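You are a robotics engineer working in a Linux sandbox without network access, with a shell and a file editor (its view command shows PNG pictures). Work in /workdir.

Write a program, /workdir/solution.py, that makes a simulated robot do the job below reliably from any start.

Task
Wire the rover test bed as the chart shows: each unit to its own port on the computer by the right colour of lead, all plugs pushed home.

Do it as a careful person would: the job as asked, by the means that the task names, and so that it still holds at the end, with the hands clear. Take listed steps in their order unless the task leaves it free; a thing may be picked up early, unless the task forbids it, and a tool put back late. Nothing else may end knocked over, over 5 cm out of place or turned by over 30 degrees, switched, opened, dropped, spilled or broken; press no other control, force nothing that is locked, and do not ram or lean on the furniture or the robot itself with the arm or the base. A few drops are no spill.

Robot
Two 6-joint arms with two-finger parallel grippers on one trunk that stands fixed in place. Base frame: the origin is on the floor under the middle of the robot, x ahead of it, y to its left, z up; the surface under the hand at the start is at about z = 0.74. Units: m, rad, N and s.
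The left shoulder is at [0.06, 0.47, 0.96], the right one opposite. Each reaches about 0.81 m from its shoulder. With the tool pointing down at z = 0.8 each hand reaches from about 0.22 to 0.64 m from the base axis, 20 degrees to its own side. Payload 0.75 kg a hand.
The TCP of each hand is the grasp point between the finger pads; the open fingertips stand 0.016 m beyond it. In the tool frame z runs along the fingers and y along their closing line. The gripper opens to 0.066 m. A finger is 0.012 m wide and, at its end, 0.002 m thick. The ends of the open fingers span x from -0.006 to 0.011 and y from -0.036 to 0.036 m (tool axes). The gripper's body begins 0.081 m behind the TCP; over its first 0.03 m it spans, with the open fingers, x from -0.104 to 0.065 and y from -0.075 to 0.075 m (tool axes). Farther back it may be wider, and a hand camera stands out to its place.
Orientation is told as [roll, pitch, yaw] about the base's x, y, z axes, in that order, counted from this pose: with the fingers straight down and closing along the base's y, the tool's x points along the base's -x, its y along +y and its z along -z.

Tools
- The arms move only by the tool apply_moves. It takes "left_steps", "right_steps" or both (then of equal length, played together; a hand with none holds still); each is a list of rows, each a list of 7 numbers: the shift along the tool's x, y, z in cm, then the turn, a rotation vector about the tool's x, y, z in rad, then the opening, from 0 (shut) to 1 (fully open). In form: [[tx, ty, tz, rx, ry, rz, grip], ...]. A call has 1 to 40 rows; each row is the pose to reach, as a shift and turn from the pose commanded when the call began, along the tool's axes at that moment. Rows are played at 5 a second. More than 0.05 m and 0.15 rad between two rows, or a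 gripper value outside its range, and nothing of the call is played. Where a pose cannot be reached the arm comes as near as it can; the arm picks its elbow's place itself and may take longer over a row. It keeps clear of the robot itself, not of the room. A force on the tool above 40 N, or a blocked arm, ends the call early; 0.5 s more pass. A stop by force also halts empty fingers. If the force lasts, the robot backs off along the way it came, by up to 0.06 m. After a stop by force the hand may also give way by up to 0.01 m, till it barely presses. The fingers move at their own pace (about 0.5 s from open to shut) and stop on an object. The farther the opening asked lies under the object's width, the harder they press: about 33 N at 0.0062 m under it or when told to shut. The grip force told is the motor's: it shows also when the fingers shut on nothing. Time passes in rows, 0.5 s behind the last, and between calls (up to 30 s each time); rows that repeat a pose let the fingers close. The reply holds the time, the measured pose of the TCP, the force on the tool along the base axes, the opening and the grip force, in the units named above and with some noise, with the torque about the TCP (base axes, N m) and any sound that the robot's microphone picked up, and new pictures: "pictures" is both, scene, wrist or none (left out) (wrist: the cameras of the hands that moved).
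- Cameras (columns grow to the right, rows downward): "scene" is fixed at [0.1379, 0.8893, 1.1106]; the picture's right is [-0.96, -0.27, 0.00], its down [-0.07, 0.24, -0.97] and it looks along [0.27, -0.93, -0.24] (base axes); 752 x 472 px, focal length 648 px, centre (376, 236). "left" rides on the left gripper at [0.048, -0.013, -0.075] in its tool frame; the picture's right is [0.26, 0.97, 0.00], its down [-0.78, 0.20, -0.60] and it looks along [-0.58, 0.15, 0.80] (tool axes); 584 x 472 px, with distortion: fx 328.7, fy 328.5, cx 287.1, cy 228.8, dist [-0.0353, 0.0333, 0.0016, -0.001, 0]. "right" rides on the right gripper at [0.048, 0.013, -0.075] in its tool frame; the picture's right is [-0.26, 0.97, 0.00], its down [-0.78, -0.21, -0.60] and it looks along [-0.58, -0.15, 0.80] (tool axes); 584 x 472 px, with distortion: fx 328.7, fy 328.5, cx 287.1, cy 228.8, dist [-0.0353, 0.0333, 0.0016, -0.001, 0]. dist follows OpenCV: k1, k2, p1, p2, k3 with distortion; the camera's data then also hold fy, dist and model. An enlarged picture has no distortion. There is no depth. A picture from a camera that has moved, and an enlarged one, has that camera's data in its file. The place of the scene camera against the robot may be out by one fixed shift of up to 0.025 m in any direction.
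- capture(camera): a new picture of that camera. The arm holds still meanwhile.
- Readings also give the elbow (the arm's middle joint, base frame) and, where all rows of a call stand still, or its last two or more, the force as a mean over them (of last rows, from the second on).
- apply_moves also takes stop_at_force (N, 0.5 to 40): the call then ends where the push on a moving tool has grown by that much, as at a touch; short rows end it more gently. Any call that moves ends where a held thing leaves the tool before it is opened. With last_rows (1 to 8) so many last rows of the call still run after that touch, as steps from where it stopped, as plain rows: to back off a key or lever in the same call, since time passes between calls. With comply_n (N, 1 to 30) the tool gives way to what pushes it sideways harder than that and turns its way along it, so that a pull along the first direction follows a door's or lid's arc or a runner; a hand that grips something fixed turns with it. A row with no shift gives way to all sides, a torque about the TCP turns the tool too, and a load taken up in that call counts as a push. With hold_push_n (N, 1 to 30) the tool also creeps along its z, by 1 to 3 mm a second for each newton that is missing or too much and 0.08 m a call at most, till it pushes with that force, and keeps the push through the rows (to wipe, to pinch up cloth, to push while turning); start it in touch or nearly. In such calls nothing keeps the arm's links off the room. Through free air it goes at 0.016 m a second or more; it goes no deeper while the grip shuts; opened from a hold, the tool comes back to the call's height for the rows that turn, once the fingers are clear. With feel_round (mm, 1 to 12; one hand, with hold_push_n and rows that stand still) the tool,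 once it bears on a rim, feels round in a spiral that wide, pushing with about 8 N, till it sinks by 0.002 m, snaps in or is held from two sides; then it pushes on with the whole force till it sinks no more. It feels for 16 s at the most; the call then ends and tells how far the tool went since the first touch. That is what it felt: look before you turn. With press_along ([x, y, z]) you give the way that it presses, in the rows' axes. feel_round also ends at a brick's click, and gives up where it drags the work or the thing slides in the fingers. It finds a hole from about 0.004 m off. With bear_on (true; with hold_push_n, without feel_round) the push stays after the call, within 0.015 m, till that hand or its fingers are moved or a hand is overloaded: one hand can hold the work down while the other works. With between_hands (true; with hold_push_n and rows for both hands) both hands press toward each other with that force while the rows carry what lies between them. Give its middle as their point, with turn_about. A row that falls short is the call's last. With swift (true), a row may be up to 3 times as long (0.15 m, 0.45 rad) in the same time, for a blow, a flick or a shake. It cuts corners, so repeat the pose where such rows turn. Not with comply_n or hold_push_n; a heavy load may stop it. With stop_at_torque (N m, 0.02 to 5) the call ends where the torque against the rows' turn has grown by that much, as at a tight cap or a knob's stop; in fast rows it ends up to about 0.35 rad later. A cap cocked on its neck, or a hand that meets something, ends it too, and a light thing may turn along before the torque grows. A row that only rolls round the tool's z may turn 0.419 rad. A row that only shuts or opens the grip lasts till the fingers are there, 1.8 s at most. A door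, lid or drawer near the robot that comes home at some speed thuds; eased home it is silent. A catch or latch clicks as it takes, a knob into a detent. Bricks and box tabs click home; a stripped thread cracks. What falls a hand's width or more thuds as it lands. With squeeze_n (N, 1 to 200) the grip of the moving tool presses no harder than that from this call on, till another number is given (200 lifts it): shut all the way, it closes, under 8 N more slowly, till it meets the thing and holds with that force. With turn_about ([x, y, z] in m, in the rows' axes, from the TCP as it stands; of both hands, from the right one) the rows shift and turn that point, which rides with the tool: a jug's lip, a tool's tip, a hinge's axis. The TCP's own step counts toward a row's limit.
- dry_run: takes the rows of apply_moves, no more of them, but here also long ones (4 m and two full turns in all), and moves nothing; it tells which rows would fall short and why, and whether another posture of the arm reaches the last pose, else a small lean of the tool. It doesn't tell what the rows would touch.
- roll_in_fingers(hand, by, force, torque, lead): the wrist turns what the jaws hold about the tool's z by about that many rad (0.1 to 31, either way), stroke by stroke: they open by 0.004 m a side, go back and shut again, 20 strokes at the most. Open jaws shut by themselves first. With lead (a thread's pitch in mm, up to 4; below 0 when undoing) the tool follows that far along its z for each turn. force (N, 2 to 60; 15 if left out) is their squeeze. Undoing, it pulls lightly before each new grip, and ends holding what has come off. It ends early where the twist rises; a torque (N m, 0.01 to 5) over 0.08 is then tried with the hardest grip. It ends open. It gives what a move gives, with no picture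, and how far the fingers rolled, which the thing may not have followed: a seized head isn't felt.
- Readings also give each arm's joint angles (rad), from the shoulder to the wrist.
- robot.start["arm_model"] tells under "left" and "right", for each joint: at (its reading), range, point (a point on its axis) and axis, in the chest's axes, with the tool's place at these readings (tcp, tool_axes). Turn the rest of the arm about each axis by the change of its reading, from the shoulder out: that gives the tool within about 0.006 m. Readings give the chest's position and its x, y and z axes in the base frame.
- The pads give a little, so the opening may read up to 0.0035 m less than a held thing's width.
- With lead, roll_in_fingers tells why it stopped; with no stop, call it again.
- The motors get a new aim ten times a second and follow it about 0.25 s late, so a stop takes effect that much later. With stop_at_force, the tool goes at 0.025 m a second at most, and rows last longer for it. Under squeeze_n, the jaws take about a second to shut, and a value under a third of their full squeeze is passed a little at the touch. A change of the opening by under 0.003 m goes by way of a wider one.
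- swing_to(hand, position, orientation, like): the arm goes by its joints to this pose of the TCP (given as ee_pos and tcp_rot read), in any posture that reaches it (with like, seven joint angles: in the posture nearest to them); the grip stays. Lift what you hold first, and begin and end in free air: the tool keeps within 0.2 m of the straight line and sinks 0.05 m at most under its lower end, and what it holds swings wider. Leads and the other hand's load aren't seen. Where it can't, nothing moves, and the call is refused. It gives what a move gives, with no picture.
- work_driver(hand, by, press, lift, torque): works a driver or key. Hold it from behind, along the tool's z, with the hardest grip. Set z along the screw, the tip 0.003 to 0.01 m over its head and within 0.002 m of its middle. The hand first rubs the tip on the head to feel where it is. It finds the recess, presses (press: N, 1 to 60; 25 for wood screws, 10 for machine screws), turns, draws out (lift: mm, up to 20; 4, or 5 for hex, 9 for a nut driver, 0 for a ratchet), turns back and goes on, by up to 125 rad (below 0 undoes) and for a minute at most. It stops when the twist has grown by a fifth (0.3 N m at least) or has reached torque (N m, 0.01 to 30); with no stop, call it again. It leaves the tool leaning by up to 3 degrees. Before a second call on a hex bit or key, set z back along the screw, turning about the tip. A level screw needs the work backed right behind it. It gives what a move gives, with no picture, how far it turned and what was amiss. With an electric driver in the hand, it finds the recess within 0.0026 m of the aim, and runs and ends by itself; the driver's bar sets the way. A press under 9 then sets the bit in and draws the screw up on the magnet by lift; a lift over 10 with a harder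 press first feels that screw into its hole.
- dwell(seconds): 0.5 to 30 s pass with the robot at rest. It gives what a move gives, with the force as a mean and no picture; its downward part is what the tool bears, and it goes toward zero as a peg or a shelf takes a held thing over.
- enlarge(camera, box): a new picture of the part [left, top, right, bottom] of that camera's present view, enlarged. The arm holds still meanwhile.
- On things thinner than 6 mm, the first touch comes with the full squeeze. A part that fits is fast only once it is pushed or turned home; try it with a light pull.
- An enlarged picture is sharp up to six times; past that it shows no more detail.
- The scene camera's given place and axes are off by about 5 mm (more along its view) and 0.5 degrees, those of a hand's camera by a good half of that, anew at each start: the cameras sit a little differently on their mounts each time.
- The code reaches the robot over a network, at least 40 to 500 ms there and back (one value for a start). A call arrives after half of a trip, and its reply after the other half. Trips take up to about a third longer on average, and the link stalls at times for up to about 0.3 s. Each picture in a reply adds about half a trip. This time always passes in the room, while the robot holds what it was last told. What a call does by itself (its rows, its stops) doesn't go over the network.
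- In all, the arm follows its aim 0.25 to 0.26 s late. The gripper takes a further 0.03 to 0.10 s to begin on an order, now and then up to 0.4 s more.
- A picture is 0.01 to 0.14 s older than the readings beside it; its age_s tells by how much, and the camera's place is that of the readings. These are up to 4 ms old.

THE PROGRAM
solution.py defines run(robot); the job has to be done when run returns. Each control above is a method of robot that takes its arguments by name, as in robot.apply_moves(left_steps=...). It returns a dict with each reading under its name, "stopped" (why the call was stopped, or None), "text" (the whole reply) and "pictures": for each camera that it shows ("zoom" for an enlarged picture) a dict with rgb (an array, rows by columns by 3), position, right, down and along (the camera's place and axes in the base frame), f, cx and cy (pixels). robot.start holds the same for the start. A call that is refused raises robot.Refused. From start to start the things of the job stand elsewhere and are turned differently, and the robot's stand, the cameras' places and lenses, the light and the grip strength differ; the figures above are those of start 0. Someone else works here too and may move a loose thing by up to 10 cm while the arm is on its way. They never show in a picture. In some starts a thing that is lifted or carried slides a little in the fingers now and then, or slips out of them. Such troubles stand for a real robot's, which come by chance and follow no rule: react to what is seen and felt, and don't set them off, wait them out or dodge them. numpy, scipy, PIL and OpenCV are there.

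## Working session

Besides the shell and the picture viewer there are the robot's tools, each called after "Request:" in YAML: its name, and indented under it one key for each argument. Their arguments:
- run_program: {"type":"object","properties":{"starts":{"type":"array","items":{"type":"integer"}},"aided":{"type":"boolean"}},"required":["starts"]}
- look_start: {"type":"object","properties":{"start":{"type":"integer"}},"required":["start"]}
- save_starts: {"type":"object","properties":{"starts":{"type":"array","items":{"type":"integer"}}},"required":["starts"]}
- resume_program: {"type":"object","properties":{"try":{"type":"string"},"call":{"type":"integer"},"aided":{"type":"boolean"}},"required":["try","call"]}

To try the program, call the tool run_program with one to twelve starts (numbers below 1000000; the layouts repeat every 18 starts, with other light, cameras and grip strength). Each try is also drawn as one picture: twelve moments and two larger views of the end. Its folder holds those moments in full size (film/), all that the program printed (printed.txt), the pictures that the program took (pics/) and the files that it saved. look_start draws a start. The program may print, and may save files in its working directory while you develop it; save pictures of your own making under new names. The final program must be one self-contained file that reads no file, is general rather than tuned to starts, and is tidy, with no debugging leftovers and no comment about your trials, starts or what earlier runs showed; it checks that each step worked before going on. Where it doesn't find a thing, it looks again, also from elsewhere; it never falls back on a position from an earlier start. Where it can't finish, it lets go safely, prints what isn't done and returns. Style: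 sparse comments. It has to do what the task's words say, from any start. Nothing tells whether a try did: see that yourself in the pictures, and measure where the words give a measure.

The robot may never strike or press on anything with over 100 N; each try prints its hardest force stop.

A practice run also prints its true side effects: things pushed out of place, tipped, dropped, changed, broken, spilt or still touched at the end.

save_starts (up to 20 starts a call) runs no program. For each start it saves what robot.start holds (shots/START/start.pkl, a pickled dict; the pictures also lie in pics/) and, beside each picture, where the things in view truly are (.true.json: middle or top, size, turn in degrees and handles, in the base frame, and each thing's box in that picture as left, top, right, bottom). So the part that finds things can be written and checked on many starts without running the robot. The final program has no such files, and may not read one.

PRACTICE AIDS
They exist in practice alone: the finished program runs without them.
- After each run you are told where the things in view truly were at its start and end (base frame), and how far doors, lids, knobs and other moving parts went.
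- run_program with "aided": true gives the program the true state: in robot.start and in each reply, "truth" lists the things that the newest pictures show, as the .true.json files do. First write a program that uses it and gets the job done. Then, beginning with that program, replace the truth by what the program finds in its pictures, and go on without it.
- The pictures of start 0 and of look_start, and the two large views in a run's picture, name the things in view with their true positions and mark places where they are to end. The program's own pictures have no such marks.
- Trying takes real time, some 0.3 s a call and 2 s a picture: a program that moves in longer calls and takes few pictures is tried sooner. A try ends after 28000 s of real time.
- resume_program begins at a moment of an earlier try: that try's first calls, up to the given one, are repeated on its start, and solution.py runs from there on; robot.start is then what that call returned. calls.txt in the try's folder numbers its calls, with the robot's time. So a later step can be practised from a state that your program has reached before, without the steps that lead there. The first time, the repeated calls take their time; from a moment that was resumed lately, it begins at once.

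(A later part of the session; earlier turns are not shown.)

```bash
cd /workdir; cat dev/c_arm.py dev/c_loc.py
```

```text
JOINTS = [0, 1, 3, 4, 5, 6]


class Chain:
    """Kinematics of one arm in the base frame."""

    def __init__(self, model, chest):
        points = np.array(model["point"])[JOINTS] * 1000
        upper = points[2] - points[1]
        self.limits = np.array(model["range"])[JOINTS]
        mirror = -np.sign(model["axis"][0][2])
        self.signs = np.array([mirror, 1, 1, mirror, 1, mirror])
        self.shoulder = points[1] + chest
        self.upper, self.fore = np.linalg.norm(upper), np.linalg.norm(points[4] - points[2])
        self.hand = np.linalg.norm(np.array(model["tcp"]) * 1000 - points[4])
        self.bend = np.arctan2(upper @ np.cross(model["axis"][1], EZ), upper[2]) - model["at"][1]

    def forward(self, q):
        R, place, axes, points = np.eye(3), self.shoulder, [], []
        angles = q * self.signs + (0, self.bend, -self.bend, 0, 0, 0)
        for axis, angle, link in zip((-EZ, EY, EY, -EZ, EY, -EZ), angles, (0, self.upper, self.fore, 0, self.hand, 0)):
            axes.append(R @ axis)
            points.append(place)
            R = R @ cv2.Rodrigues(axis * angle)[0]
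            place = place + link * R[:, 2]
        return pose(place, R), np.c_[np.cross(axes, place - points), axes].T * self.signs

    def solve(self, target):
        """The elbow-up postures for a pose, without regard to the joints' limits."""
        x, y, z = apply(target, -self.hand * EZ) - self.shoulder
        cosine = (x * x + y * y + z * z - self.upper ** 2 - self.fore ** 2) / (2 * self.upper * self.fore)
        waist, elbow = np.arctan2(y, x), np.arccos(np.clip(cosine, -1, 1))
        shoulder = np.arctan2(np.hypot(x, y), z) - np.arctan2(np.sin(elbow), self.upper / self.fore + np.cos(elbow))
        R = pose(turn=-(shoulder + elbow) * EY) @ pose(turn=-waist * EZ) @ target
        wrists = [(-np.arctan2(s * R[1, 2], s * R[0, 2]), s * np.arccos(np.clip(R[2, 2], -1, 1)),
                   -np.arctan2(s * R[2, 1], -s * R[2, 0])) for s in (1, -1)]
        return [self.signs * (-waist, shoulder - self.bend, elbow + self.bend, *wrist) for wrist in wrists]

    def room(self, q):
        """How far a posture is from a joint's limit or from a stretched elbow."""
        left = np.minimum(q - self.limits[:, 0], self.limits[:, 1] - q) * (1, 1, 1, 0.25, 1, 0.25)
        return min(left.min(), (q[2] - self.bend - 0.2) / 3)

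    def place(self, position, q):
        """Brings the tool to a position by the first three joints."""
        q = q.copy()
        for _ in range(8):
            T, J = self.forward(q)
            J = J[:3, :3]
            q[:3] += np.linalg.solve(J.T @ J + 100 * np.eye(3), J.T @ (position - T[:3, 3]))
        return q


class Trouble(Exception):
    """A step did not work."""


class Arm:
    """One arm, moved in the bed frame.

    A Kalman filter holds the bed's pose, the joints' fixed errors and their passing slack. Each joint
    trails its aim by lag + band in the direction of its travel; both are learnt and made up for.
    """

    SLACK = np.array([0.15, 0.15, 0.2, 0.8, 0.5, 0.8]) * DEG
    STAND = (-300, -700, 0), (182, 700, 833)

    def __init__(self, robot, side):
        self.robot, self.side, self.sign = robot, side, 1 if side == "left" else -1
        self.chain = Chain(robot.start["arm_model"][side], np.array(robot.start["chest position"]) * 1000)
        self.heard = ""
        self.read(robot.start)
        self.aim, self.aim_q = self.chain.forward(self.q)[0], self.q.copy()
        self.opening, self.held, self.obstacles = FULL_OPENING, None, []
        picture = robot.start["pictures"][side]
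        self.lens = View(picture)
        axes = Rotation.from_matrix(np.array([picture[key] for key in ("right", "down", "along")]).T).as_matrix()
        self.mount = inverse(self.aim) @ pose(np.array(picture["position"]) * 1000, axes)
        self.bed, self.errors, self.slack = np.eye(4), np.zeros(6), np.zeros(6)
        self.doubt = np.diag(np.r_[40, 40, 8, 0.004, 0.004, 0.1, np.array([1, 1, 1, 2, 2, 2]) * DEG, self.SLACK] ** 2)
        self.friction = np.c_[np.zeros(6), (0.0055, 0.011, 0.007, 0.0025, 0.002, 0.0045)]
        self.friction_doubt = np.array([np.diag([0.01, 0.2 * band]) ** 2 for band in self.friction[:, 1]])

    def read(self, reply):
        self.reply = reply
        self.heard += str(reply.get("heard", ""))
        self.width = reply[self.side + "_grip_width"] * 1000
        self.force = np.array(reply[self.side + "_contact_force"])
        q = np.array(reply[self.side + "_joint angles"])[JOINTS]
        T, J = self.chain.forward(q)
        turn = Rotation.from_euler("xyz", reply[self.side + "_tcp_rot"]).as_matrix() @ DOWN
        error = np.r_[np.array(reply[self.side + "_ee_pos"]) * 1000 - T[:3, 3], rotvec(turn @ T[:3, :3].T)]
        W = weights(0.1, 0.1, 0.1, 0.002, 0.002, 0.002)
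        self.q = q + np.linalg.solve(J.T @ W @ J + np.eye(6) / 0.0007 ** 2, J.T @ W @ error)

    def tool_at(self, q):
        return inverse(self.bed) @ self.chain.forward(q + self.errors + self.slack)[0]

    @property
    def tool(self):
        return self.tool_at(self.q)

    @property
    def camera(self):
        return self.tool @ self.mount

    def joints_for(self, target, near):
        postures = [q - self.errors - self.slack for q in self.chain.solve(self.bed @ target)]
        return min((q for q in postures if self.chain.room(q) > 0.025), default=None,
                   key=lambda q: np.abs(q - near).sum() + 20 * np.abs(q[[3, 5]]).clip(2.3).sum())

    def clearance(self, tool, width):
        points = hand_points(width)
        if self.held is not None:
            points = np.vstack([points, apply(self.held, corners((-28, -8, -7), (8, 8, 7)))])
        points = apply(tool, points)
        gaps = [box_distance(apply(self.bed, points), *self.STAND).min()]
        if self.obstacles:
            gaps.append(box_distance(points[:, None], *np.swapaxes(self.obstacles, 0, 1)).min())
        return min(gaps)

    def strain(self, tool):
        """The cost of working at a pose: 0 where it is easy, infinite where it is barred."""
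        q = self.joints_for(tool, np.zeros(6))
        room = -1 if q is None else self.chain.room(q)
        if room < 0.045 or self.clearance(tool, PICK_OPENING) < 1:
            return np.inf
        return (max(0, 0.13 - room) / 0.06) ** 2 + (max(0, 0.4 - abs(q[4])) / 0.15) ** 2

    def bed_jacobian(self):
        T, J = self.chain.forward(self.q + self.errors + self.slack)
        J[:3] += np.cross(J[3:].T, self.bed[:3, 3] - T[:3, 3]).T
        J = -np.kron(np.eye(2), self.bed[:3, :3].T) @ J
        return np.c_[np.eye(6), J, J]

    def expect_bed(self):
        """The bed's pose in the camera frame and how firmly that is known."""
        H = self.bed_jacobian()
        return inverse(self.camera), np.linalg.inv(H @ self.doubt @ H.T + np.diag([0.1] * 3 + [1e-6] * 3))

    def learn_bed(self, fit):
        H = self.bed_jacobian()
        noise = np.linalg.inv(fit.information / 8 + 1e-9 * np.eye(6))
        gain = self.doubt @ H.T @ np.linalg.inv(H @ self.doubt @ H.T + noise)
        bed, errors, slack, step = self.bed, self.errors, self.slack, np.zeros(18)
        for _ in range(3):
            step = gain @ (offset(self.camera @ fit.pose) + H @ step)
            self.bed, self.errors, self.slack = moved(bed, step), errors + step[6:12], slack + step[12:]
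        self.doubt -= gain @ H @ self.doubt

    def loosen(self, share):
        keep = np.r_[np.ones(12), 1 - share * np.ones(6)]
        self.slack = self.slack * keep[12:]
        self.doubt = self.doubt * np.outer(keep, keep)
        self.doubt[12:, 12:] += np.diag((1 - keep[12:] ** 2) * self.SLACK ** 2)

    def learn_friction(self, travel, way, run):
        for j, P in enumerate(self.friction_doubt):
            P[0, 0] += (0.0002 + 0.004 * np.abs(travel)[:3].sum()) ** 2
            h = np.array([1, way[j]])
            miss = self.aim_q[j] - self.q[j] - h @ self.friction[j]
            if way[j] and (run[j] > 0.004 or travel[j] * way[j] > 0.0005 or miss * way[j] > 0):
                gain = P @ h / (h @ P @ h + (0.0015 + 0.02 * min(run[j], 0.1)) ** 2)
                self.friction[j] += gain * np.clip(miss, -0.03, 0.03)
                P -= np.outer(gain, h @ P)
        self.friction[:, 1] = np.clip(self.friction[:, 1], 0, 0.03)

    def play(self, aims):
        """Sends joint aims as rows; tells whether they all ran."""
        before, whole = self.q, True
        for first in range(0, len(aims), 40):
            poses = [self.chain.forward(q)[0] for q in aims[first:first + 40]]
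            grip = self.opening / FULL_OPENING
            rows = [(offset(inverse(self.aim) @ T) / (10, 10, 10, 1, 1, 1)).tolist() + [grip] for T in poses]
            reply = self.robot.apply_moves(**{self.side + "_steps": rows}, pictures="none")
            self.read(reply)
            self.aim = poses[-1]
            if reply["stopped"] or "short by" in reply["text"]:
                trace("STOP", reply["stopped"], [l for l in reply["text"].split("\n") if "short by" in l])
                self.aim, self.friction[:, 0], whole = self.chain.forward(self.q)[0], 0, False
                self.friction_doubt[:, 0, 0] += 0.015 ** 2
                break
        self.aim_q = min(self.chain.solve(self.aim), key=lambda q: np.abs(wrap(q - self.q)).sum())
        self.aim_q = self.q + wrap(self.aim_q - self.q)
        travel = np.abs(self.q - before)
        self.loosen(1 - np.exp(-travel / 0.3 - travel.sum() / 2))
        return whole

    def follow(self, path, touching=False):
        """Runs along joint readings, aiming ahead of each joint by what its friction holds back."""
        lag, band = self.friction.T
        aims, before, way, run = [self.aim_q], self.q, np.zeros(6), np.zeros(6)
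        for last, q in zip([before] + path, path):
            now = np.where(np.abs(q - last) > 0.00025, np.sign(q - last), way)
            way, run = now, np.where(now == way, run, 0) + np.abs(q - last)
            aim = q + lag + way * band
            gap = offset(inverse(self.chain.forward(aims[-1])[0]) @ self.chain.forward(aim)[0])
            n = 1 + int(max(np.linalg.norm(gap[:3]) / 45, np.linalg.norm(gap[3:]) / 0.135))
            aims += list(np.linspace(aims[-1], aim, n + 1)[1:])
        if not self.play(aims[1:] + aims[-1:]):
            raise Trouble("the arm was stopped on its way")
        if not touching:
            self.learn_friction(self.q - before, way, run)

    def route(self, targets, pace):
        path, known = [self.q], self.errors + self.slack
        for target in targets:
            start, goal = path[-1], self.joints_for(target, path[-1])
            if goal is None:
                raise Trouble("a pose is out of reach")
            a, b = (self.chain.forward(q + known)[0][:3, 3] for q in (start, goal))
            n = 1 + int(max(np.linalg.norm(b - a) / pace, np.abs(goal - start).max() / 0.12))
            for t in np.arange(1, n + 1) / n:
                path.append(self.chain.place(a + t * (b - a), start + t * (goal - start) + known) - known)
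        return path[1:]

    def go(self, *targets, pace=8.0, touching=False):
        self.follow(self.route(targets, pace), touching)

    def travel(self, target, pace=32.0):
        """Goes to a pose by the lowest way that keeps clear of the bed."""
        ends, width = (self.tool, target), max(self.width, self.opening)
        wanted = min(10, *(self.clearance(T, width) - 1 for T in ends))
        for lift in (0, 25, 60, 120):
            stops = [pose((-0.4 * lift, 0, lift)) @ T for T in ends if lift and T[2, 3] < 200]
            path = self.route([T for T in stops if self.joints_for(T, self.q) is not None] + [target], pace)
            if all(self.chain.room(q) > 0.01 and self.clearance(self.tool_at(q), width) >= wanted for q in path):
                return self.follow(path)
        raise Trouble("there is no clear way")

    def settle(self, target, point, within, tries):
        """Corrects till a point of the tool lies where the target puts it."""
        for _ in range(tries):
            if (np.abs(apply(self.tool, point) - apply(target, point)) < within).all():
                break
            self.go(target, pace=4)
        return apply(self.tool, point) - apply(target, point)

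    def set_opening(self, opening):
        self.opening = opening
        self.play([self.aim_q])

    def look(self, at=None, zoom=1.0):
        """A picture of the whole view, or enlarged about a point of the bed frame."""
        if at is None:
            view = View(self.robot.capture(camera=self.side)["pictures"][self.side])
        else:
            half = self.lens.size / zoom / 2
            middle = np.clip(self.lens.project(apply(inverse(self.camera), at)), half, self.lens.size - half)
            box = np.r_[middle - half, middle + half].round().astype(int).tolist()
            view = View(self.robot.enlarge(camera=self.side, box=box)["pictures"]["zoom"])
        for side, part in itertools.product((1, -1), (FINGER, KNUCKLE)):
            cover(view, view.free, apply(inverse(self.mount), on_finger(part, side, self.width)), 1.0)
        return view


def calibrate_camera(arm):
    """Finds how the camera sits on the hand from the outline of the open fingers."""
    view = arm.look()
    everywhere, outline, told = np.ones_like(view.grey), finger_outline(arm.width), inverse(arm.mount)
    start = best_shift(view, view.grey, everywhere, outline, [pose(d * EZ) @ told for d in (-6, -3, 0, 3, 6)], 8, 2)
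    fit = Fit(view, view.grey, everywhere, lambda eye: outline, start, told,
              weights(3, 3, 3, 0.006, 0.006, 0.006), (6, 4, 3, 3), 0.08)
    trace("fingers", arm.side, fit.share, offset(fit.pose @ arm.mount) / U, view=view, fits=[fit])
    if fit.share < 0.9:
        return False
    arm.mount = inverse(fit.pose)
    return True


def first_sight(arm):
    view, camera, best = arm.look(), arm.bed @ arm.camera, None
    for bed in guess_bed(view, camera):
        T = inverse(camera) @ bed
        starts = [pose(depth * EZ, roll * DEG * EZ) @ T for depth in (-12, 0, 12) for roll in (-3, -1.5, 0, 1.5, 3)]
        T = best_shift(view, view.grey, view.free, bed_outline(inverse(T)[:3, 3], 2.5), starts, 18, 2.5)
        fit = Fit(view, view.grey, view.free, lambda eye: bed_outline(eye, 2), T, T,
                  weights(30, 30, 30, 0.06, 0.06, 0.06), (8, 6, 5, 4, 3, 3), 0.04)
        best = fit if best is None or fit.count > best.count else best
        if best.share > 0.9 and best.count > 200:
            break
    sockets = sum(socket_share(best, socket) > 0.75 for socket in SOCKETS)
    trace("first", arm.side, best.count, best.share, sockets, offset(camera @ best.pose) / U, view=view, fits=[best])
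    if best.share < 0.7 or sockets < 2:
        return False
    found = camera @ best.pose
    arm.bed = pose((found[0, 3], found[1, 3], TABLE), heading(found) * EZ)
    arm.learn_bed(best)
    return True


def sight_bed(arm, view, plugs):
    """Fits the bed to a picture, leaving out the plugs, and corrects the arm's pose by it."""
    expected, stiffness = arm.expect_bed()
    eye, free = arm.camera[:3, 3], view.free.copy()
    for colour, plug in plugs:
        hide_plug(view, free, expected @ plug, colour, 0.8)
    points = apply(expected, bed_outline(eye, 2)[:, :3])
    points = points[view.inside(view.project(points)) & (sample(free, view.project(points)) > 0.5)]
    if len(points) < 12:
        trace("no bed", view=view)
        return None
    scale = view.f / np.median(points[:, 2])
    spacing, fits = float(np.clip(4 / scale, 0.6, 2.5)), []
    for span in (0, 4, 12 + 8 / scale):
        start = expected
        if span:
            starts = [pose(d * span * EZ, r * DEG * EZ) @ expected for d in (-0.5, 0, 0.5) for r in (-1.5, 0, 1.5)]
            start = best_shift(view, view.grey, free, bed_outline(eye, spacing), starts, span,
                               max(1.5, span * scale / 12))
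        fits.append(Fit(view, view.grey, free, lambda eye: bed_outline(eye, spacing), start, expected,
                        stiffness / 2, (5 + scale, 4 + scale / 2, 4, 3, 3), 0.035))
        if fits[-1].share > 0.8:
            break
    fit = max(fits, key=lambda fit: fit.count * (1.1 if fit is fits[0] else 1))
    before = arm.tool #D
    good = fit.count >= 35 and fit.share > 0.55
    if good:
        arm.learn_bed(fit)
    trace("  bed", arm.side, len(fits), fit.count, fit.share, (arm.tool - before)[:3, 3], rotvec(arm.tool @ inverse(before)) / DEG, "" if good else "POOR", view=view, fits=[fit])
    return fit if good else None
```

```bash
cd /workdir; cat dev/c_plug.py; cat dev/m.py dev/p.py dev/base.py
```

```text
# Plug frame: origin in the middle of the body's front, x along the metal tip, z up.
BODY = (-28, -8.5, -7), (0, 8.5, 7)
BOOT = (-40, -3.5, -3.5), (-28, 3.5, 3.5)
TAIL = (-52, -1.8, -3), (-40, 1.8, 1.5)
MIDDLE = np.array([-14.0, 0, 0])
TIPS = {"red": (8, 2.8, 2.8), "yellow": (8, 2.8, 2.8), "blue": (11, 6, 4), "green": (7, 6, 2.3)}


def plug_outline(eye, spacing):
    rim = box_outline(eye, *BODY, 2.0, spacing)
    rows = [rim[~through_box(rim[:, :3], eye, (-48, -4.6, -4.6), (-28.6, 4.6, 4.6))]]
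    radius = 4.62 + 0.151 * (eye[0] + 28)
    for way in (1, -1):
        angle = np.arctan2(eye[2], eye[1]) + way * np.arccos(np.clip(radius / np.hypot(eye[1], eye[2]), -1, 1))
        out = np.array([0, np.cos(angle), np.sin(angle)])
        side = segment(4.62 * out - 28 * EX, 3.11 * out - 38 * EX, out, STEP, spacing)
        rows.append(side[~through_box(2 * side[:, :3] - eye, eye, *BODY)])
    return np.vstack(rows)


def turned(plug, turn):
    return plug @ pose(MIDDLE, turn) @ pose(-MIDDLE)


def lying(middle, yaw):
    return pose(middle, yaw * EZ) @ pose(-MIDDLE)


def apart(plug, other):
    return np.linalg.norm(apply(plug, MIDDLE) - apply(other, MIDDLE))


def fit_plug(view, image, free, expected, stiffness, span=0.0, turns=((0, 0, 0),)):
    scale, start = view.f / expected[2, 3], expected
    if span:
        starts = [pose(d * unit(expected[:3, 3])) @ turned(expected, turn) for d in (-4, 0, 4) for turn in turns]
        start = best_shift(view, image, free, plug_outline(inverse(expected)[:3, 3], 1.5), starts, span,
                           max(1.5, span * scale / 14))
    spacing = float(np.clip(4 / scale, 0.6, 1.5))
    return Fit(view, image, free, lambda eye: plug_outline(eye, spacing), start, expected, stiffness,
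               (4 + 1.5 * scale, 3 + scale, 3 + scale / 2, 3, 3), 0.12)


def hide_plug(view, free, T, colour, margin):
    length, half_y, half_z = TIPS[colour]
    for box in (BODY, ((0, -half_y, -half_z), (length, half_y, half_z)), ((-50, -4.5, -6), (-28, 4.5, 4.5))):
        cover(view, free, apply(T, corners(*box)), margin)


def overlap(view, mask, T):
    """How well a plug's picture and the mask agree, from 0 to 1."""
    hulls = [view.project(apply(T, corners(*box))) for box in ((np.add(BODY[0], 0.5), np.add(BODY[1], -0.5)), BOOT, TAIL)]
    middle = apply(T, MIDDLE)
    low, high = (np.clip(view.project(middle) + d * view.f / middle[2], 0, view.size).astype(int) for d in (-36, 36))
    window = np.s_[low[1]:high[1], low[0]:high[0]]
    drawn = np.zeros(mask[window].shape, np.uint8)
    if not drawn.size:
        return 0.0
    for hull in hulls:
        cv2.fillConvexPoly(drawn, cv2.convexHull(((hull - low) * 8).astype(np.int32)), 1, shift=3)
    drawn, free = drawn > 0, view.free[window] > 0.5
    both = (drawn & mask[window] & free).sum()
    return both / (1 + (drawn & free).sum() + 0.5 * (~drawn & mask[window] & free).sum())


def find_plugs(view, camera, colour):
    """The plugs of a colour that lie on the table, in the bed frame, each with a score."""
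    table = np.stack(np.mgrid[-400:120:1.5, -640:640:1.5, 9:10], -1)[:, :, 0]
    pixels = view.project(apply(inverse(camera), table)).astype(np.float32)
    tint = view.tint(colour)
    from_above = cv2.remap(tint * view.free, pixels.clip(-99, 9999), None, cv2.INTER_LINEAR) > 0.4
    from_above &= (table[..., 0] < -4) | (np.abs(table[..., 1]) > 364)
    thick = cv2.distanceTransform(from_above.astype(np.uint8), cv2.DIST_L2, 5) * 1.5 > 6.5
    count, labels, stats, _ = cv2.connectedComponentsWithStats(thick.astype(np.uint8))
    found, image, mask = [], None, tint > 0.4
    for label in range(1, count):
        middle = table[labels == label].mean(0)
        if stats[label, 4] > 900 or any(through_box(middle, camera[:3, 3], *box) for box in CASES + FITTINGS):
            continue
        image = view.cutout(colour) if image is None else image
        middle += (middle - camera[:3, 3]) * 2 / (camera[2, 3] - 9)
        guesses = [inverse(camera) @ lying(middle, yaw * DEG) @ pose(d * EX)
                   for yaw in range(0, 360, 15) for d in (-6, 1, 8)]
        scores = np.array([overlap(view, mask, T) for T in guesses])
        best = int(scores.argmax())
        reverse = max(np.arange(best + 30, best + 43) % len(guesses), key=scores.item)
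        fits = [fit_plug(view, image, view.free, guesses[k], weights(8, 8, 1, 0.05, 0.05, 0.2)) for k in (best, reverse)]
        score, fit = max(((overlap(view, mask, fit.pose), fit) for fit in fits), key=lambda item: item[0])
        rim = view.project(apply(fit.pose, corners((-34, -8, -6), (0, 8, 6))))
        shown = (view.inside(rim) & (sample(view.free, rim) > 0.5)).mean()
        if score > 0.5 and shown > 0.7 and fit.share > 0.45:
            found.append((score * shown, camera @ fit.pose, fit))
    return found


def cable_points(view, camera, colour):
    """Where a lead covers the table, in the bed frame."""
    pixels = np.argwhere(view.tint(colour) * view.free > 0.4)[:, ::-1]
    rays = view.rays(pixels) @ camera[:3, :3].T
    rays = rays[rays[:, 2] < -0.2]
    points = camera[:3, 3] + rays * (4 - camera[2, 3]) / rays[:, 2:]
    return np.unique((points[(points[:, 0] < -5) & (np.abs(points[:, 1]) < 600)] / 4).round(), axis=0) * 4


import sys,cv2,numpy as np
def mont(fs,out,nc=3,sc=1.0,rot=False):
    ims=[cv2.imread(f) if isinstance(f,str) else f for f in fs]
    if rot: ims=[np.ascontiguousarray(i[::-1,::-1]) for i in ims]
    ims=[cv2.resize(i,None,fx=sc,fy=sc,interpolation=cv2.INTER_AREA) for i in ims]
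    h=max(i.shape[0] for i in ims);w=max(i.shape[1] for i in ims)
    nr=-(-len(ims)//nc)
    M=np.zeros((nr*h,nc*w,3),np.uint8)
    for k,i in enumerate(ims):
        M[k//nc*h:k//nc*h+i.shape[0],k%nc*w:k%nc*w+i.shape[1]]=i
        if isinstance(fs[k],str): cv2.putText(M,fs[k].split('/')[-1][:-4],(k%nc*w+4,k//nc*h+14),0,.45,(255,0,255),1)
    cv2.imwrite(out,M)
if __name__=='__main__':
    a=sys.argv[1:]
    rot=a[0]=='-r'
    if rot:a=a[1:]
    mont(a[2:],'view/m.png',int(a[0]),float(a[1]),rot)
import sys,glob,os
from m import *
a=sys.argv[1:]
if os.path.exists('view/m.png'):os.remove('view/m.png')
run=glob.glob(f'runs/{int(a[0]):03d}_*')[0]
ims=[]
for n in a[3:]:
    cam='*'
    if not n.isdigit(): n,cam=n[:-1],{'s':'scene','l':'left','r':'right'}[n[-1]]
    for f in sorted(glob.glob(f'{run}/pics/{int(n):03d}_{cam}.png')):
        i=cv2.imread(f)
        if 'scene' not in f:i=np.ascontiguousarray(i[::-1,::-1])
        cv2.putText(i,f.split('/')[-1][:-4],(4,16),0,.55,(255,0,255),1);ims.append(i)
mont(ims,'view/m.png',int(a[1]),float(a[2]))
import json,pickle,glob,sys,time,os
from m import mont
import numpy as np,cv2
np.set_printoptions(precision=2,suppress=True,linewidth=220)
def load(run,n,cam='*'):
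    f=[x for x in glob.glob(f'runs/{run:03d}_*/pics/{n:03d}_{cam}.png') if cam=='scene' or 'scene' not in x][0];c=json.load(open(f[:-4]+'.json'));c['rgb']=cv2.imread(f)[...,::-1];c['file']=f;return c
def bright(v): return (255*(v.rgb[...,::-1].clip(0)/255)**.6).astype('u1').copy()
def dots(im,u,col=(0,0,255),r=7):
    for x in np.clip(u,-999,9999):cv2.circle(im,tuple((x*8).astype(int).tolist()),r,col,-1,16,3)
def dbg(f):
    sys.path.insert(0,'.')
    import solution as S
    d=pickle.load(open(f,'rb'));raw=dict(d['raw'],rgb=cv2.imdecode(d['raw']['rgb'],1))
    v=S.View(raw);v.free=np.unpackbits(d['free'])[:v.grey.size].reshape(v.grey.shape).astype('f4')
    return d,v
```

```bash
cd /workdir; grep -v "  bed " runs/015_start2/log.txt | cut -c1-190
```

```text
#1 fingers left 0.89 [4.3 2.9 1.  0.1 0.1 0.2]
#2 fingers left 0.95 [4.4 2.9 0.9 0.  0.1 0.1]
#3 first left 272 0.94 4 [485.3  -2.3 730.7   2.8   1.6   0. ]
#6 fingers right 1.00 [-3.2 -0.3 -3.9  0.1  0.  -0.3]
#7 first right 266 0.95 3 [491.6 -31.5 737.9  -0.5   0.7  -3.3]
 survey 19.90 r(-54,234,-19) r(-14,360,-15) b(-114,-178,-14) b(-76,-57,-20) y(-81,62,20) y(-116,182,10) g(-64,-418,-24) g(-10,-299,-23) []
 plan red POWER 23 left 0.40 42.00 [-54.  233.6   7.    0.1  -0.4 -18.6] None
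   hover [-0.8  0.8  0.7  0.1  0.3  1.2]
#13   near [1.0, 1.0, 1.0, 0.66] 109 [ 1.9  0.3 -1.  -0.1 -0.3 -0.2] [-52.6 234.3   6.6   0.1  -0.3 -17.6]
   grip [-0.2 -1.3 -0.5] 16.00 [-2.5  2.7  1.4]
#14   held 72 0.75 [-15.3  -0.5   1. ] [ 0.2 -1.3 -0.8]
#16   held 70 0.74 [-15.4  -0.6   1. ] [ 0.1  0.  -0.6]
   settled [ 0.3 -0.2  0.3] [ 1.   1.   1.1  2.3 -0.8 -1.6]
   push -4.00 [-6.9 -2.  -0.8  0.1  0.3 -0.3] [-6.1  8.   2.2] 
   push -0.50 [-6.6 -2.  -1.3  0.4  0.4 -0.4] [-8.4 10.9  3.7] 
   push 3.00 [-6.8 -2.7 -1.7  0.7  0.7 -0.4] [-11.   10.9   6.3] 
   NOSNAP
#18   held 69 0.73 [-15.   -0.4   0.8] [ 0.1 -0.5 -0.2]
#20   held 71 0.76 [-15.2  -0.5   0.9] [ 0.1  0.  -0. ]
   settled [-1.2 -0.1  0. ] [ 1.   0.9  1.1  2.3 -0.8 -1.6]
   push -4.00 [-5.6  0.3 -0.6  0.1  0.3  0. ] [-7.2  9.6  3.3] 
   push -0.50 [-4.5  0.1 -0.8  0.2  0.6  0.2] [-10.3  13.5   5.2] 
   push 3.00 [-2.9  0.2 -0.6  0.4  0.6  0.2] [-13.   14.5   5.7] 
   push 6.50 [-1.6 -0.2 -1.3  0.8  0.6  0.1] [-16.3  18.7   7.2] 
   push 10.00 [ 1.2 -0.2 -1.3  0.9  0.8  0. ] [-13.7  15.1   6.7] snap
#23   inspect POWER 76 0.96 [-1.  -0.  -0.   1.8 -0.3  1.2]
 EXTRA red [(np.float64(0.4171190637443642), array([-50.8, 285.8,   7. ,  -4.6,  -3.3,  39.8])), (np.float64(0.1811351133303597), array([-53.8, 279.6,   7.1,  -0.7,   0.3,  45.8]))]
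 survey 88.50 r(-51,286,40) b(-116,-181,-14) b(-77,-63,-21) y(-81,62,20) y(-117,183,15) g(-67,-420,-25) g(-13,-303,-25) []
 plan red BATTERY 295 left 0.02 30.00 [-50.8 285.8   7.   -4.6  -3.3  39.8] None
   hover [-0.5  4.2  0.3  7.6  2.2  5.9]
#27   near [1.0, 1.0, 0.66, 0.73] 114 [ 1.3  0.1 -0.6 -2.2 -1.  -0.4] [-53.1 289.7   6.3  -0.   -0.1  45.3]
   grip [ 1.  -1.3  0.9] 16.00 [-3.2  2.7  2. ]
#28   held 75 0.72 [-15.3  -0.3   0.6] [-0.1 -1.4 -0.8]
#30   held 76 0.73 [-15.2  -0.3   0.5] [-0.1  0.1 -0.7]
   settled [ 0.2 -0.5  0.5] [ 0.6  0.4  2.  -0.9  0.4  1.3]
   push -4.00 [-6.3  0.3 -0.2 -0.   0.   0. ] [-7.7  1.2  3. ] 
   push -0.50 [-4.2  0.2 -0.3  0.   0.2  0.5] [-9.1  4.5  6.1] 
   push 3.00 [-2.6 -0.2 -0.9  0.4  0.4  0.2] [-14.5   4.3   9.6] 
   push 6.50 [ 1.1  0.1 -1.3  0.5  0.5  0.2] [-13.2   5.    8.1] snap
#33   inspect BATTERY 81 0.96 [-1.1 -0.1 -0.   1.7 -0.5  1.9]
 survey 128.00 b(-116,-180,-13) b(-77,-62,-21) y(-118,183,15) y(-81,54,14) g(-67,-419,-25) g(-14,-302,-24) []
 plan blue CAMERA 180 left 0.00 33.00 [-76.8 -62.2   7.   -0.6   0.1 -20.6] None
   hover [-1.   5.4  0.4  1.8  0.2  3. ]
#37   near [1.0, 1.0, 0.59, 0.78] 114 [ 1.7 -0.  -0.8 -1.3 -0.3 -0.7] [-74.2 -57.3   6.6  -0.1  -0.1 -18.3]
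   grip [-0.1 -0.3 -0.6] 15.80 [-1.9  4.7  2.4]
#38   held 74 0.73 [-15.5  -0.4   0.2] [ 0.1 -0.9  0.1]
#40   held 73 0.72 [-15.7  -0.5   0.3] [-0.   0.1  0.2]
   settled [-0.1  0.3  0.3] [ 0.8  0.6  1.8 -0.9  0.6  1.5]
   push -7.00 [-8.5  0.2 -0.7 -0.1  0.1  0.3] [-4.5  4.3  1.5] 
   push -3.50 [-7.1  0.7 -1.1  0.1  0.3  0.4] [-6.6  5.4  3.2] 
   push 0.00 [-3.9  0.5 -0.9  0.2  0.4  0.6] [-10.1   6.1   5.1] 
   push 3.50 [-2.5  0.4 -1.   0.5  0.6  0.4] [-12.9   8.1   8.2] 
   push 7.00 [-1.6 -0.1 -1.9  1.   0.7  0.1] [-15.2   8.7  10.3] 
   push 10.50 [-0.7 -0.2 -3.1  1.   1.   0.2] [-18.3  10.1  10.2] 
   push 14.00 [ 2.7 -0.3 -3.1  0.9  1.1  0.3] [-19.6  10.1  12. ] snap
#43   inspect CAMERA 73 0.88 [-0.9 -0.1 -0.   1.5 -1.1  1.2]
 survey 168.10 b(-128,-109,-72) y(-117,183,14) y(-81,55,14) g(-67,-419,-24) g(-13,-302,-24) []
 plan blue CAMERA 69 left 0.00 33.00 [-128.4 -109.     6.6    2.3   -3.9  -72. ] None
   hover [ 1.5 -1.   0.2 -2.1  2.3 -0.2]
#47   near [1.0, 1.0, 0.56, 0.7] 114 [ 2.3 -0.4 -0.8 -2.4 -1.4 -2.3] [-128.6 -113.1    5.9   -1.    -0.3  -74.5]
   grip [ 0.7  0.3 -0.5] 16.00 [-5.1  7.9  1.9]
#48   held 81 0.79 [-13.7  -0.5  -0.8] [ 0.3 -1.4 -0.2]
#50   held 81 0.79 [-13.9  -0.5  -0.8] [ 0.4  0.3 -0. ]
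   settled [-0.5 -0.4  0.5] [ 1.   0.8  1.3 -0.6  0.9  1.4]
   push -7.00 [-8.5  0.2 -0.8 -0.1  0.2  0.2] [-6.9  7.3  1.5] 
   push -3.50 [-7.2  0.5 -1.  -0.   0.3  0.3] [-8.4  8.   3.7] 
   push 0.00 [-4.4  0.4 -0.8  0.2  0.7  0.4] [-9.8  9.3  4.3] 
   push 3.50 [-3.1  0.1 -1.3  0.3  0.8  0.3] [-12.6  12.3   7.4] 
   push 7.00 [-1.9 -0.3 -1.8  0.7  0.9  0.2] [-18.1  15.8   9.6] 
   push 10.50 [-1.4 -0.6 -2.3  1.1  1.2  0.1] [-18.7  17.4  10.4] 
   push 14.00 [ 1.  -0.5 -2.4  1.3  1.3  0.1] [-16.7  15.3   9.5] 
   NOSNAP
#52   held 79 0.77 [-13.5  -0.4  -1.2] [ 0.1 -2.1 -0.4]
#54   held 80 0.77 [-13.7  -0.4  -1.2] [ 0.1  0.2 -0.3]
   settled [ 0.6 -0.1 -0.3] [ 0.9  0.8  1.3 -0.6  0.9  1.3]
   push -7.00 [-10.1  -0.   -0.6   0.1   0.2  -0.1] [-6.   6.   2.5] 
   push -3.50 [-7.9  0.4 -1.   0.3  0.3 -0.1] [-9.1  9.   4. ] 
   push 0.00 [-5.4  0.6 -0.8  0.6  0.6 -0.2] [-7.4  6.   3. ] 
   push 3.50 [-3.6  0.2 -1.4  0.7  0.7 -0.1] [-12.6  12.5   6.2] 
   push 7.00 [-2.6 -0.1 -1.3  1.   1.  -0. ] [-14.2  13.7   9. ] 
   push 10.50 [-1.7 -0.6 -2.4  1.1  1.2  0. ] [-19.8  18.1  10. ] 
   push 14.00 [ 1.5 -0.4 -2.4  1.3  1.4  0.1] [-17.3  14.7   8.3] snap
#57   inspect CAMERA 75 0.89 [-1.  -0.  -0.   1.9 -0.9  0.8]
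 survey 230.70 y(-82,56,16) y(-121,194,34) g(-67,-419,-25) g(-13,-302,-24) []
 plan green RADIO -23 right 0.00 33.00 [ -12.7 -301.6    6.9    4.4   -0.7  -23.5] None
   hover [ 1.6  1.5 -0.1 -4.5 -0.3 -1.9]
#61   near [1.0, 0.6, 1.0, 0.56] 117 [ 2.4  0.5 -0.2  0.8  0.1  0.5] [  -8.2 -301.4    6.8    0.8   -0.1  -25. ]
   grip [-0.5  0.5  0.1] 15.80 [-4.8 -1.2  4.4]
#62   held 83 0.79 [-15.8   0.3   1.5] [-0.1 -0.6 -0. ]
#64   held 84 0.80 [-16.1   0.3   1.6] [-0.1  0.  -0.2]
   settled [-0.1  0.   0.1] [ 1.   0.8  1.3 -0.7  0.8  1.4]
   push -3.00 [-5.5  0.6 -0.5 -0.2  0.3  0. ] [-8.4 -7.8  2.9] 
   push 0.50 [-5.1  0.8 -0.6 -0.5  0.5 -0.1] [-11.7 -11.5   3.9] 
   push 4.00 [-4.   0.5 -0.7 -0.9  0.6  0.2] [-12.9 -10.3   7.4] 
   NOSNAP
#66   held 84 0.80 [-15.8   0.3   1.6] [-0.1  0.1 -0.1]
#68   held 83 0.79 [-16.1   0.3   1.7] [-0.1 -0.  -0.1]
   settled [ 0.3 -0.   0.4] [ 1.   0.8  1.3 -0.6  0.8  1.4]
   push -3.00 [-6.6  0.8 -0.4  0.   0.4  0.1] [-8.5 -8.   3.1] 
   push 0.50 [-5.5  0.9 -0.5 -0.7  0.6  0.1] [-12.2 -11.    5.7] 
   push 4.00 [-3.2  0.6 -0.7 -0.8  0.6  0.1] [-10.   -6.5   6.6] 
   push 7.50 [-2.7  0.7 -0.7 -1.1  0.7  0.1] [-14.3 -11.4   9. ] 
   push 11.00 [-0.7  0.9 -1.4 -1.3  0.9 -0.1] [-16.5 -13.8  10.4] 
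   push 14.50 [ 1.8  0.8 -1.5 -1.4  1.1  0.2] [-14.8  -9.7   9.9] snap
#71   inspect RADIO 72 0.87 [-0.3  0.  -0.  -2.2 -0.6 -1.2]
 survey 230.70 y(-81,60,15) y(-119,193,31) g(-94,-284,-51) []
 plan green RADIO -295 right 0.38 42.00 [ -94.2 -284.4    7.1    7.1   -6.4  -50.7] None
   hover [-3.5 -1.3  0.7 -8.2  2.3 -4.5]
#75   near [1.0, 0.87, 1.0, 0.7] 112 [ 4.3 -0.3 -1.6 -0.3 -0.3 -0.2] [ -95.3 -286.2    5.8    0.3   -0.6  -55.5]
   grip [-0.8  1.3  0.3] 16.00 [-0.9 -0.3  1.3]
#76   held 76 0.78 [-17.9   0.3   0.1] [ 0.2  0.1 -0.1]
#78   held 79 0.82 [-18.8   0.6   0.3] [ 0.3 -0.1 -0.2]
   settled [-0.5 -0.2 -0.8] [ 0.5  0.4  2.3  1.1 -0.4 -0.6]
   push -3.00 [-4.4  0.5 -0.7 -0.   0.1  0. ] [-5.5 -2.6  3.2] 
   push 0.50 [-2.6  0.6 -0.5 -0.   0.1  0.1] [-11.2  -3.7   7. ] 
   push 4.00 [-0.5  0.  -1.3 -0.1  0.3  0.1] [-13.9  -4.6   9.1] 
   push 7.50 [ 0.4  0.2 -2.9 -0.2  0.5  0.1] [-17.2  -5.    9. ] 
   push 11.00 [ 2.7  0.3 -4.4 -0.1  0.8  0. ] [-17.3  -5.7   9.1] 
   push 14.50 [ 4.1  0.2 -5.5 -0.1  1.2  0.1] [-21.8  -6.4  12.3] snap
#81   inspect RADIO 57 0.70 [-2.9  0.1 -0.1 -0.6 -1.9 -1.8]
 survey 230.70 y(-82,59,14) y(-121,193,31) []
 plan yellow MOTOR -180 right 0.00 33.00 [-81.6  59.3   7.   -0.1   2.3  13.7] None
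   hover [ 1.1  2.2 -0.1 -1.5 -2.2  2.5]
#85   near [0.92, 0.62, 0.93, 0.73] 108 [ 1.3  0.2 -1.   1.7 -0.2  0.6] [-79.8  62.2   5.8   0.5  -0.1  16.7]
   grip [-0.8  1.   0.4] 16.40 [-0.5  3.4 -0.4]
 TROUBLE the plug has slipped out
 EXTRA blue [(np.float64(0.29492097247900667), array([-25.2,  93.6,   7. ,  -1.2,   2. ,  54.6])), (np.float64(0.17539620395610556), array([  -5.5, -243.1,    6.3,   -4.2,    3.5,  -67.4])),
 survey 230.70 y(-116,183,13) y(-76,53,9) []
 plan yellow MOTOR -180 right 0.00 33.00 [-76.1  52.6   6.8  -0.2   2.3   8.7] None
   hover [ 2.   2.5 -0.3 -1.9 -2.   3.2]
#89   near [0.88, 0.68, 0.87, 0.69] 104 [ 1.3  0.1 -0.3  2.1 -0.6  0.5] [-73.3  55.7   6.1   0.3  -0.2  12.4]
   grip [ 0.6 -0.3  0.3] 16.00 [0.3 0.8 0.6]
#90   held 86 0.83 [-18.9   0.3   1.5] [ 0.2 -0.2 -0.7]
#92   held 87 0.84 [-19.4   0.5   1.8] [ 0.  -0.3 -0.6]
   settled [-0.3  0.1 -0.3] [ 0.8  0.5  1.9 -1.   0.5  1.6]
   push -4.00 [-5.9 -0.1 -0.7  0.   0.2 -0.2] [-5.5 -2.7  2.1] 
   push -0.50 [-4.2  0.  -0.7 -0.1  0.3 -0.3] [-11.1  -5.8   5.6] 
   push 3.00 [-2.1  0.2 -0.6 -0.2  0.4 -0.3] [-13.6  -6.9   8.7] 
   push 6.50 [ 1.   0.3 -1.  -0.3  0.4 -0.3] [-13.2  -6.6   6.8] 
   push 10.00 [ 2.9  0.3 -1.1 -0.5  0.5 -0.4] [-17.7  -9.    9.5] snap
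#95   inspect MOTOR 77 0.93 [-0.2  0.  -0.  -1.6 -0.5 -0.8]
 EXTRA blue [(np.float64(0.46136230244649257), array([  -7.5, -244.1,    6.6,    2.9,    1.5,  -82.5]))]
 survey 230.70 y(-128,106,73) []
 plan yellow DRIVE -69 right 0.05 30.00 [-127.9  105.5    6.3   -0.4   -5.9   72.3] None
   hover [5.4 3.9 0.1 2.4 4.7 1.6]
#99   near [1.0, 0.66, 1.0, 0.76] 120 [ 0.9  0.4 -0.4  1.4 -0.2  0.8] [-130.2  112.8    6.2   -0.1    0.4   74.7]
   grip [0.4 0.3 0.1] 15.80 [-3.4 -6.3  2.1]
#100   held 94 0.85 [-13.7   0.3   0.6] [-0.2 -0.5  0.1]
#102   held 95 0.86 [-13.9   0.4   0.7] [-0.3 -0.1  0.1]
   settled [-0.6 -0.1 -0.2] [ 0.9  0.7  1.5 -0.6  0.7  1.4]
   push -4.00 [-6.1 -0.3 -0.4 -0.1  0.1  0.1] [-6.7 -7.6  2.8] 
   push -0.50 [-4.5 -0.1 -0.  -0.3  0.2 -0. ] [-9.4 -8.3  5.5] 
   push 3.00 [-3.5 -0.2 -0.1 -0.5  0.4 -0.3] [-10.7  -8.8   5.9] 
   push 6.50 [-2.2  0.2 -0.2 -0.7  1.  -0.1] [-16.1 -13.5   9.4] 
   push 10.00 [ 1.6 -0.  -0.4 -0.7  1.   0. ] [-15.3 -12.    8.4] snap
#105   inspect DRIVE 84 0.98 [-0.2 -0.   0.  -1.5  0.3 -0.6]
```

View /workdir/runs/015_start2/film.png

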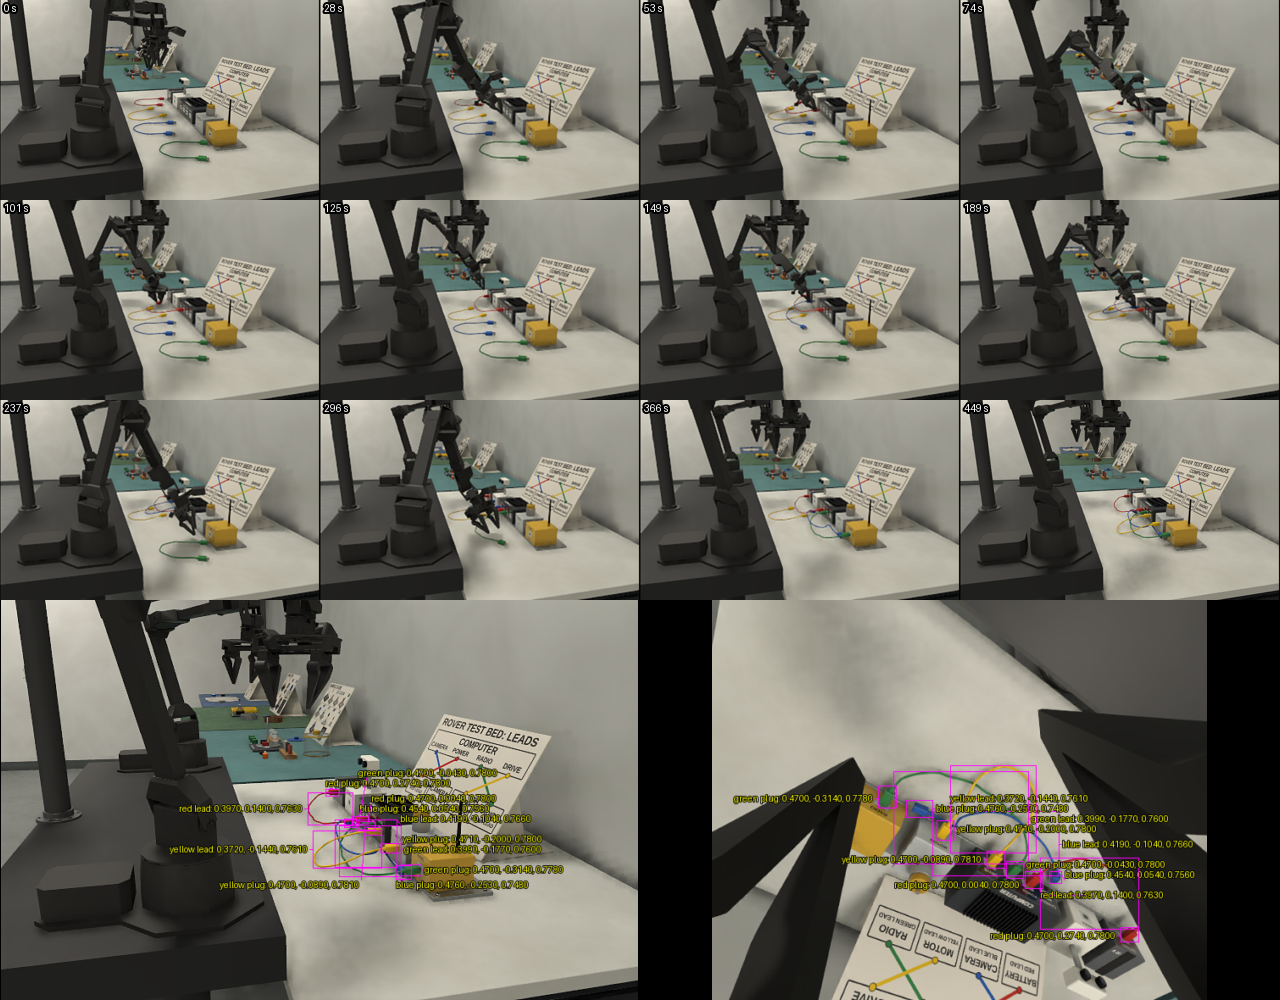

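```bash
cd /workdir; python3 dev/m.py 3 0.85 runs/015_start2/dbg/{082,083,084,085,086,087}.jpg; grep -n "" runs/015_start2/calls.txt | sed -n 235,275p | cut -c1-200
```

```text
235:235 326.4 s apply_moves
236:236 328.2 s apply_moves
237:237 329.1 s apply_moves
238:238 329.2 s enlarge
239:239 334.1 s apply_moves
240:240 334.1 s capture
241:241 334.5 s capture
242:242 339.5 s apply_moves
243:243 339.6 s capture
244:244 341.1 s apply_moves
245:245 341.2 s enlarge
246:246 342.4 s apply_moves
247:247 344.1 s apply_moves
248:248 345.1 s apply_moves
249:249 346.3 s apply_moves
250:250 350.8 s apply_moves
251:251 352.6 s apply_moves
252:252 356.6 s apply_moves
253:253 358.4 s apply_moves
254:254 359.4 s apply_moves
255:255 360.3 s apply_moves
256:256 362.3 s apply_moves
257:257 365.9 s apply_moves
258:258 366.0 s capture
259:259 366.4 s capture
260:260 371.2 s apply_moves
261:261 371.3 s capture
262:262 372.9 s apply_moves
263:263 373.0 s enlarge
264:264 374.2 s apply_moves
265:265 375.8 s apply_moves
266:266 376.9 s apply_moves
267:267 377.8 s apply_moves
268:268 379.6 s apply_moves
269:269 382.8 s apply_moves
270:270 384.6 s apply_moves
271:271 384.6 s enlarge
272:272 386.2 s apply_moves
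273:273 386.3 s enlarge
274:274 387.6 s apply_moves
275:275 388.6 s apply_moves
```

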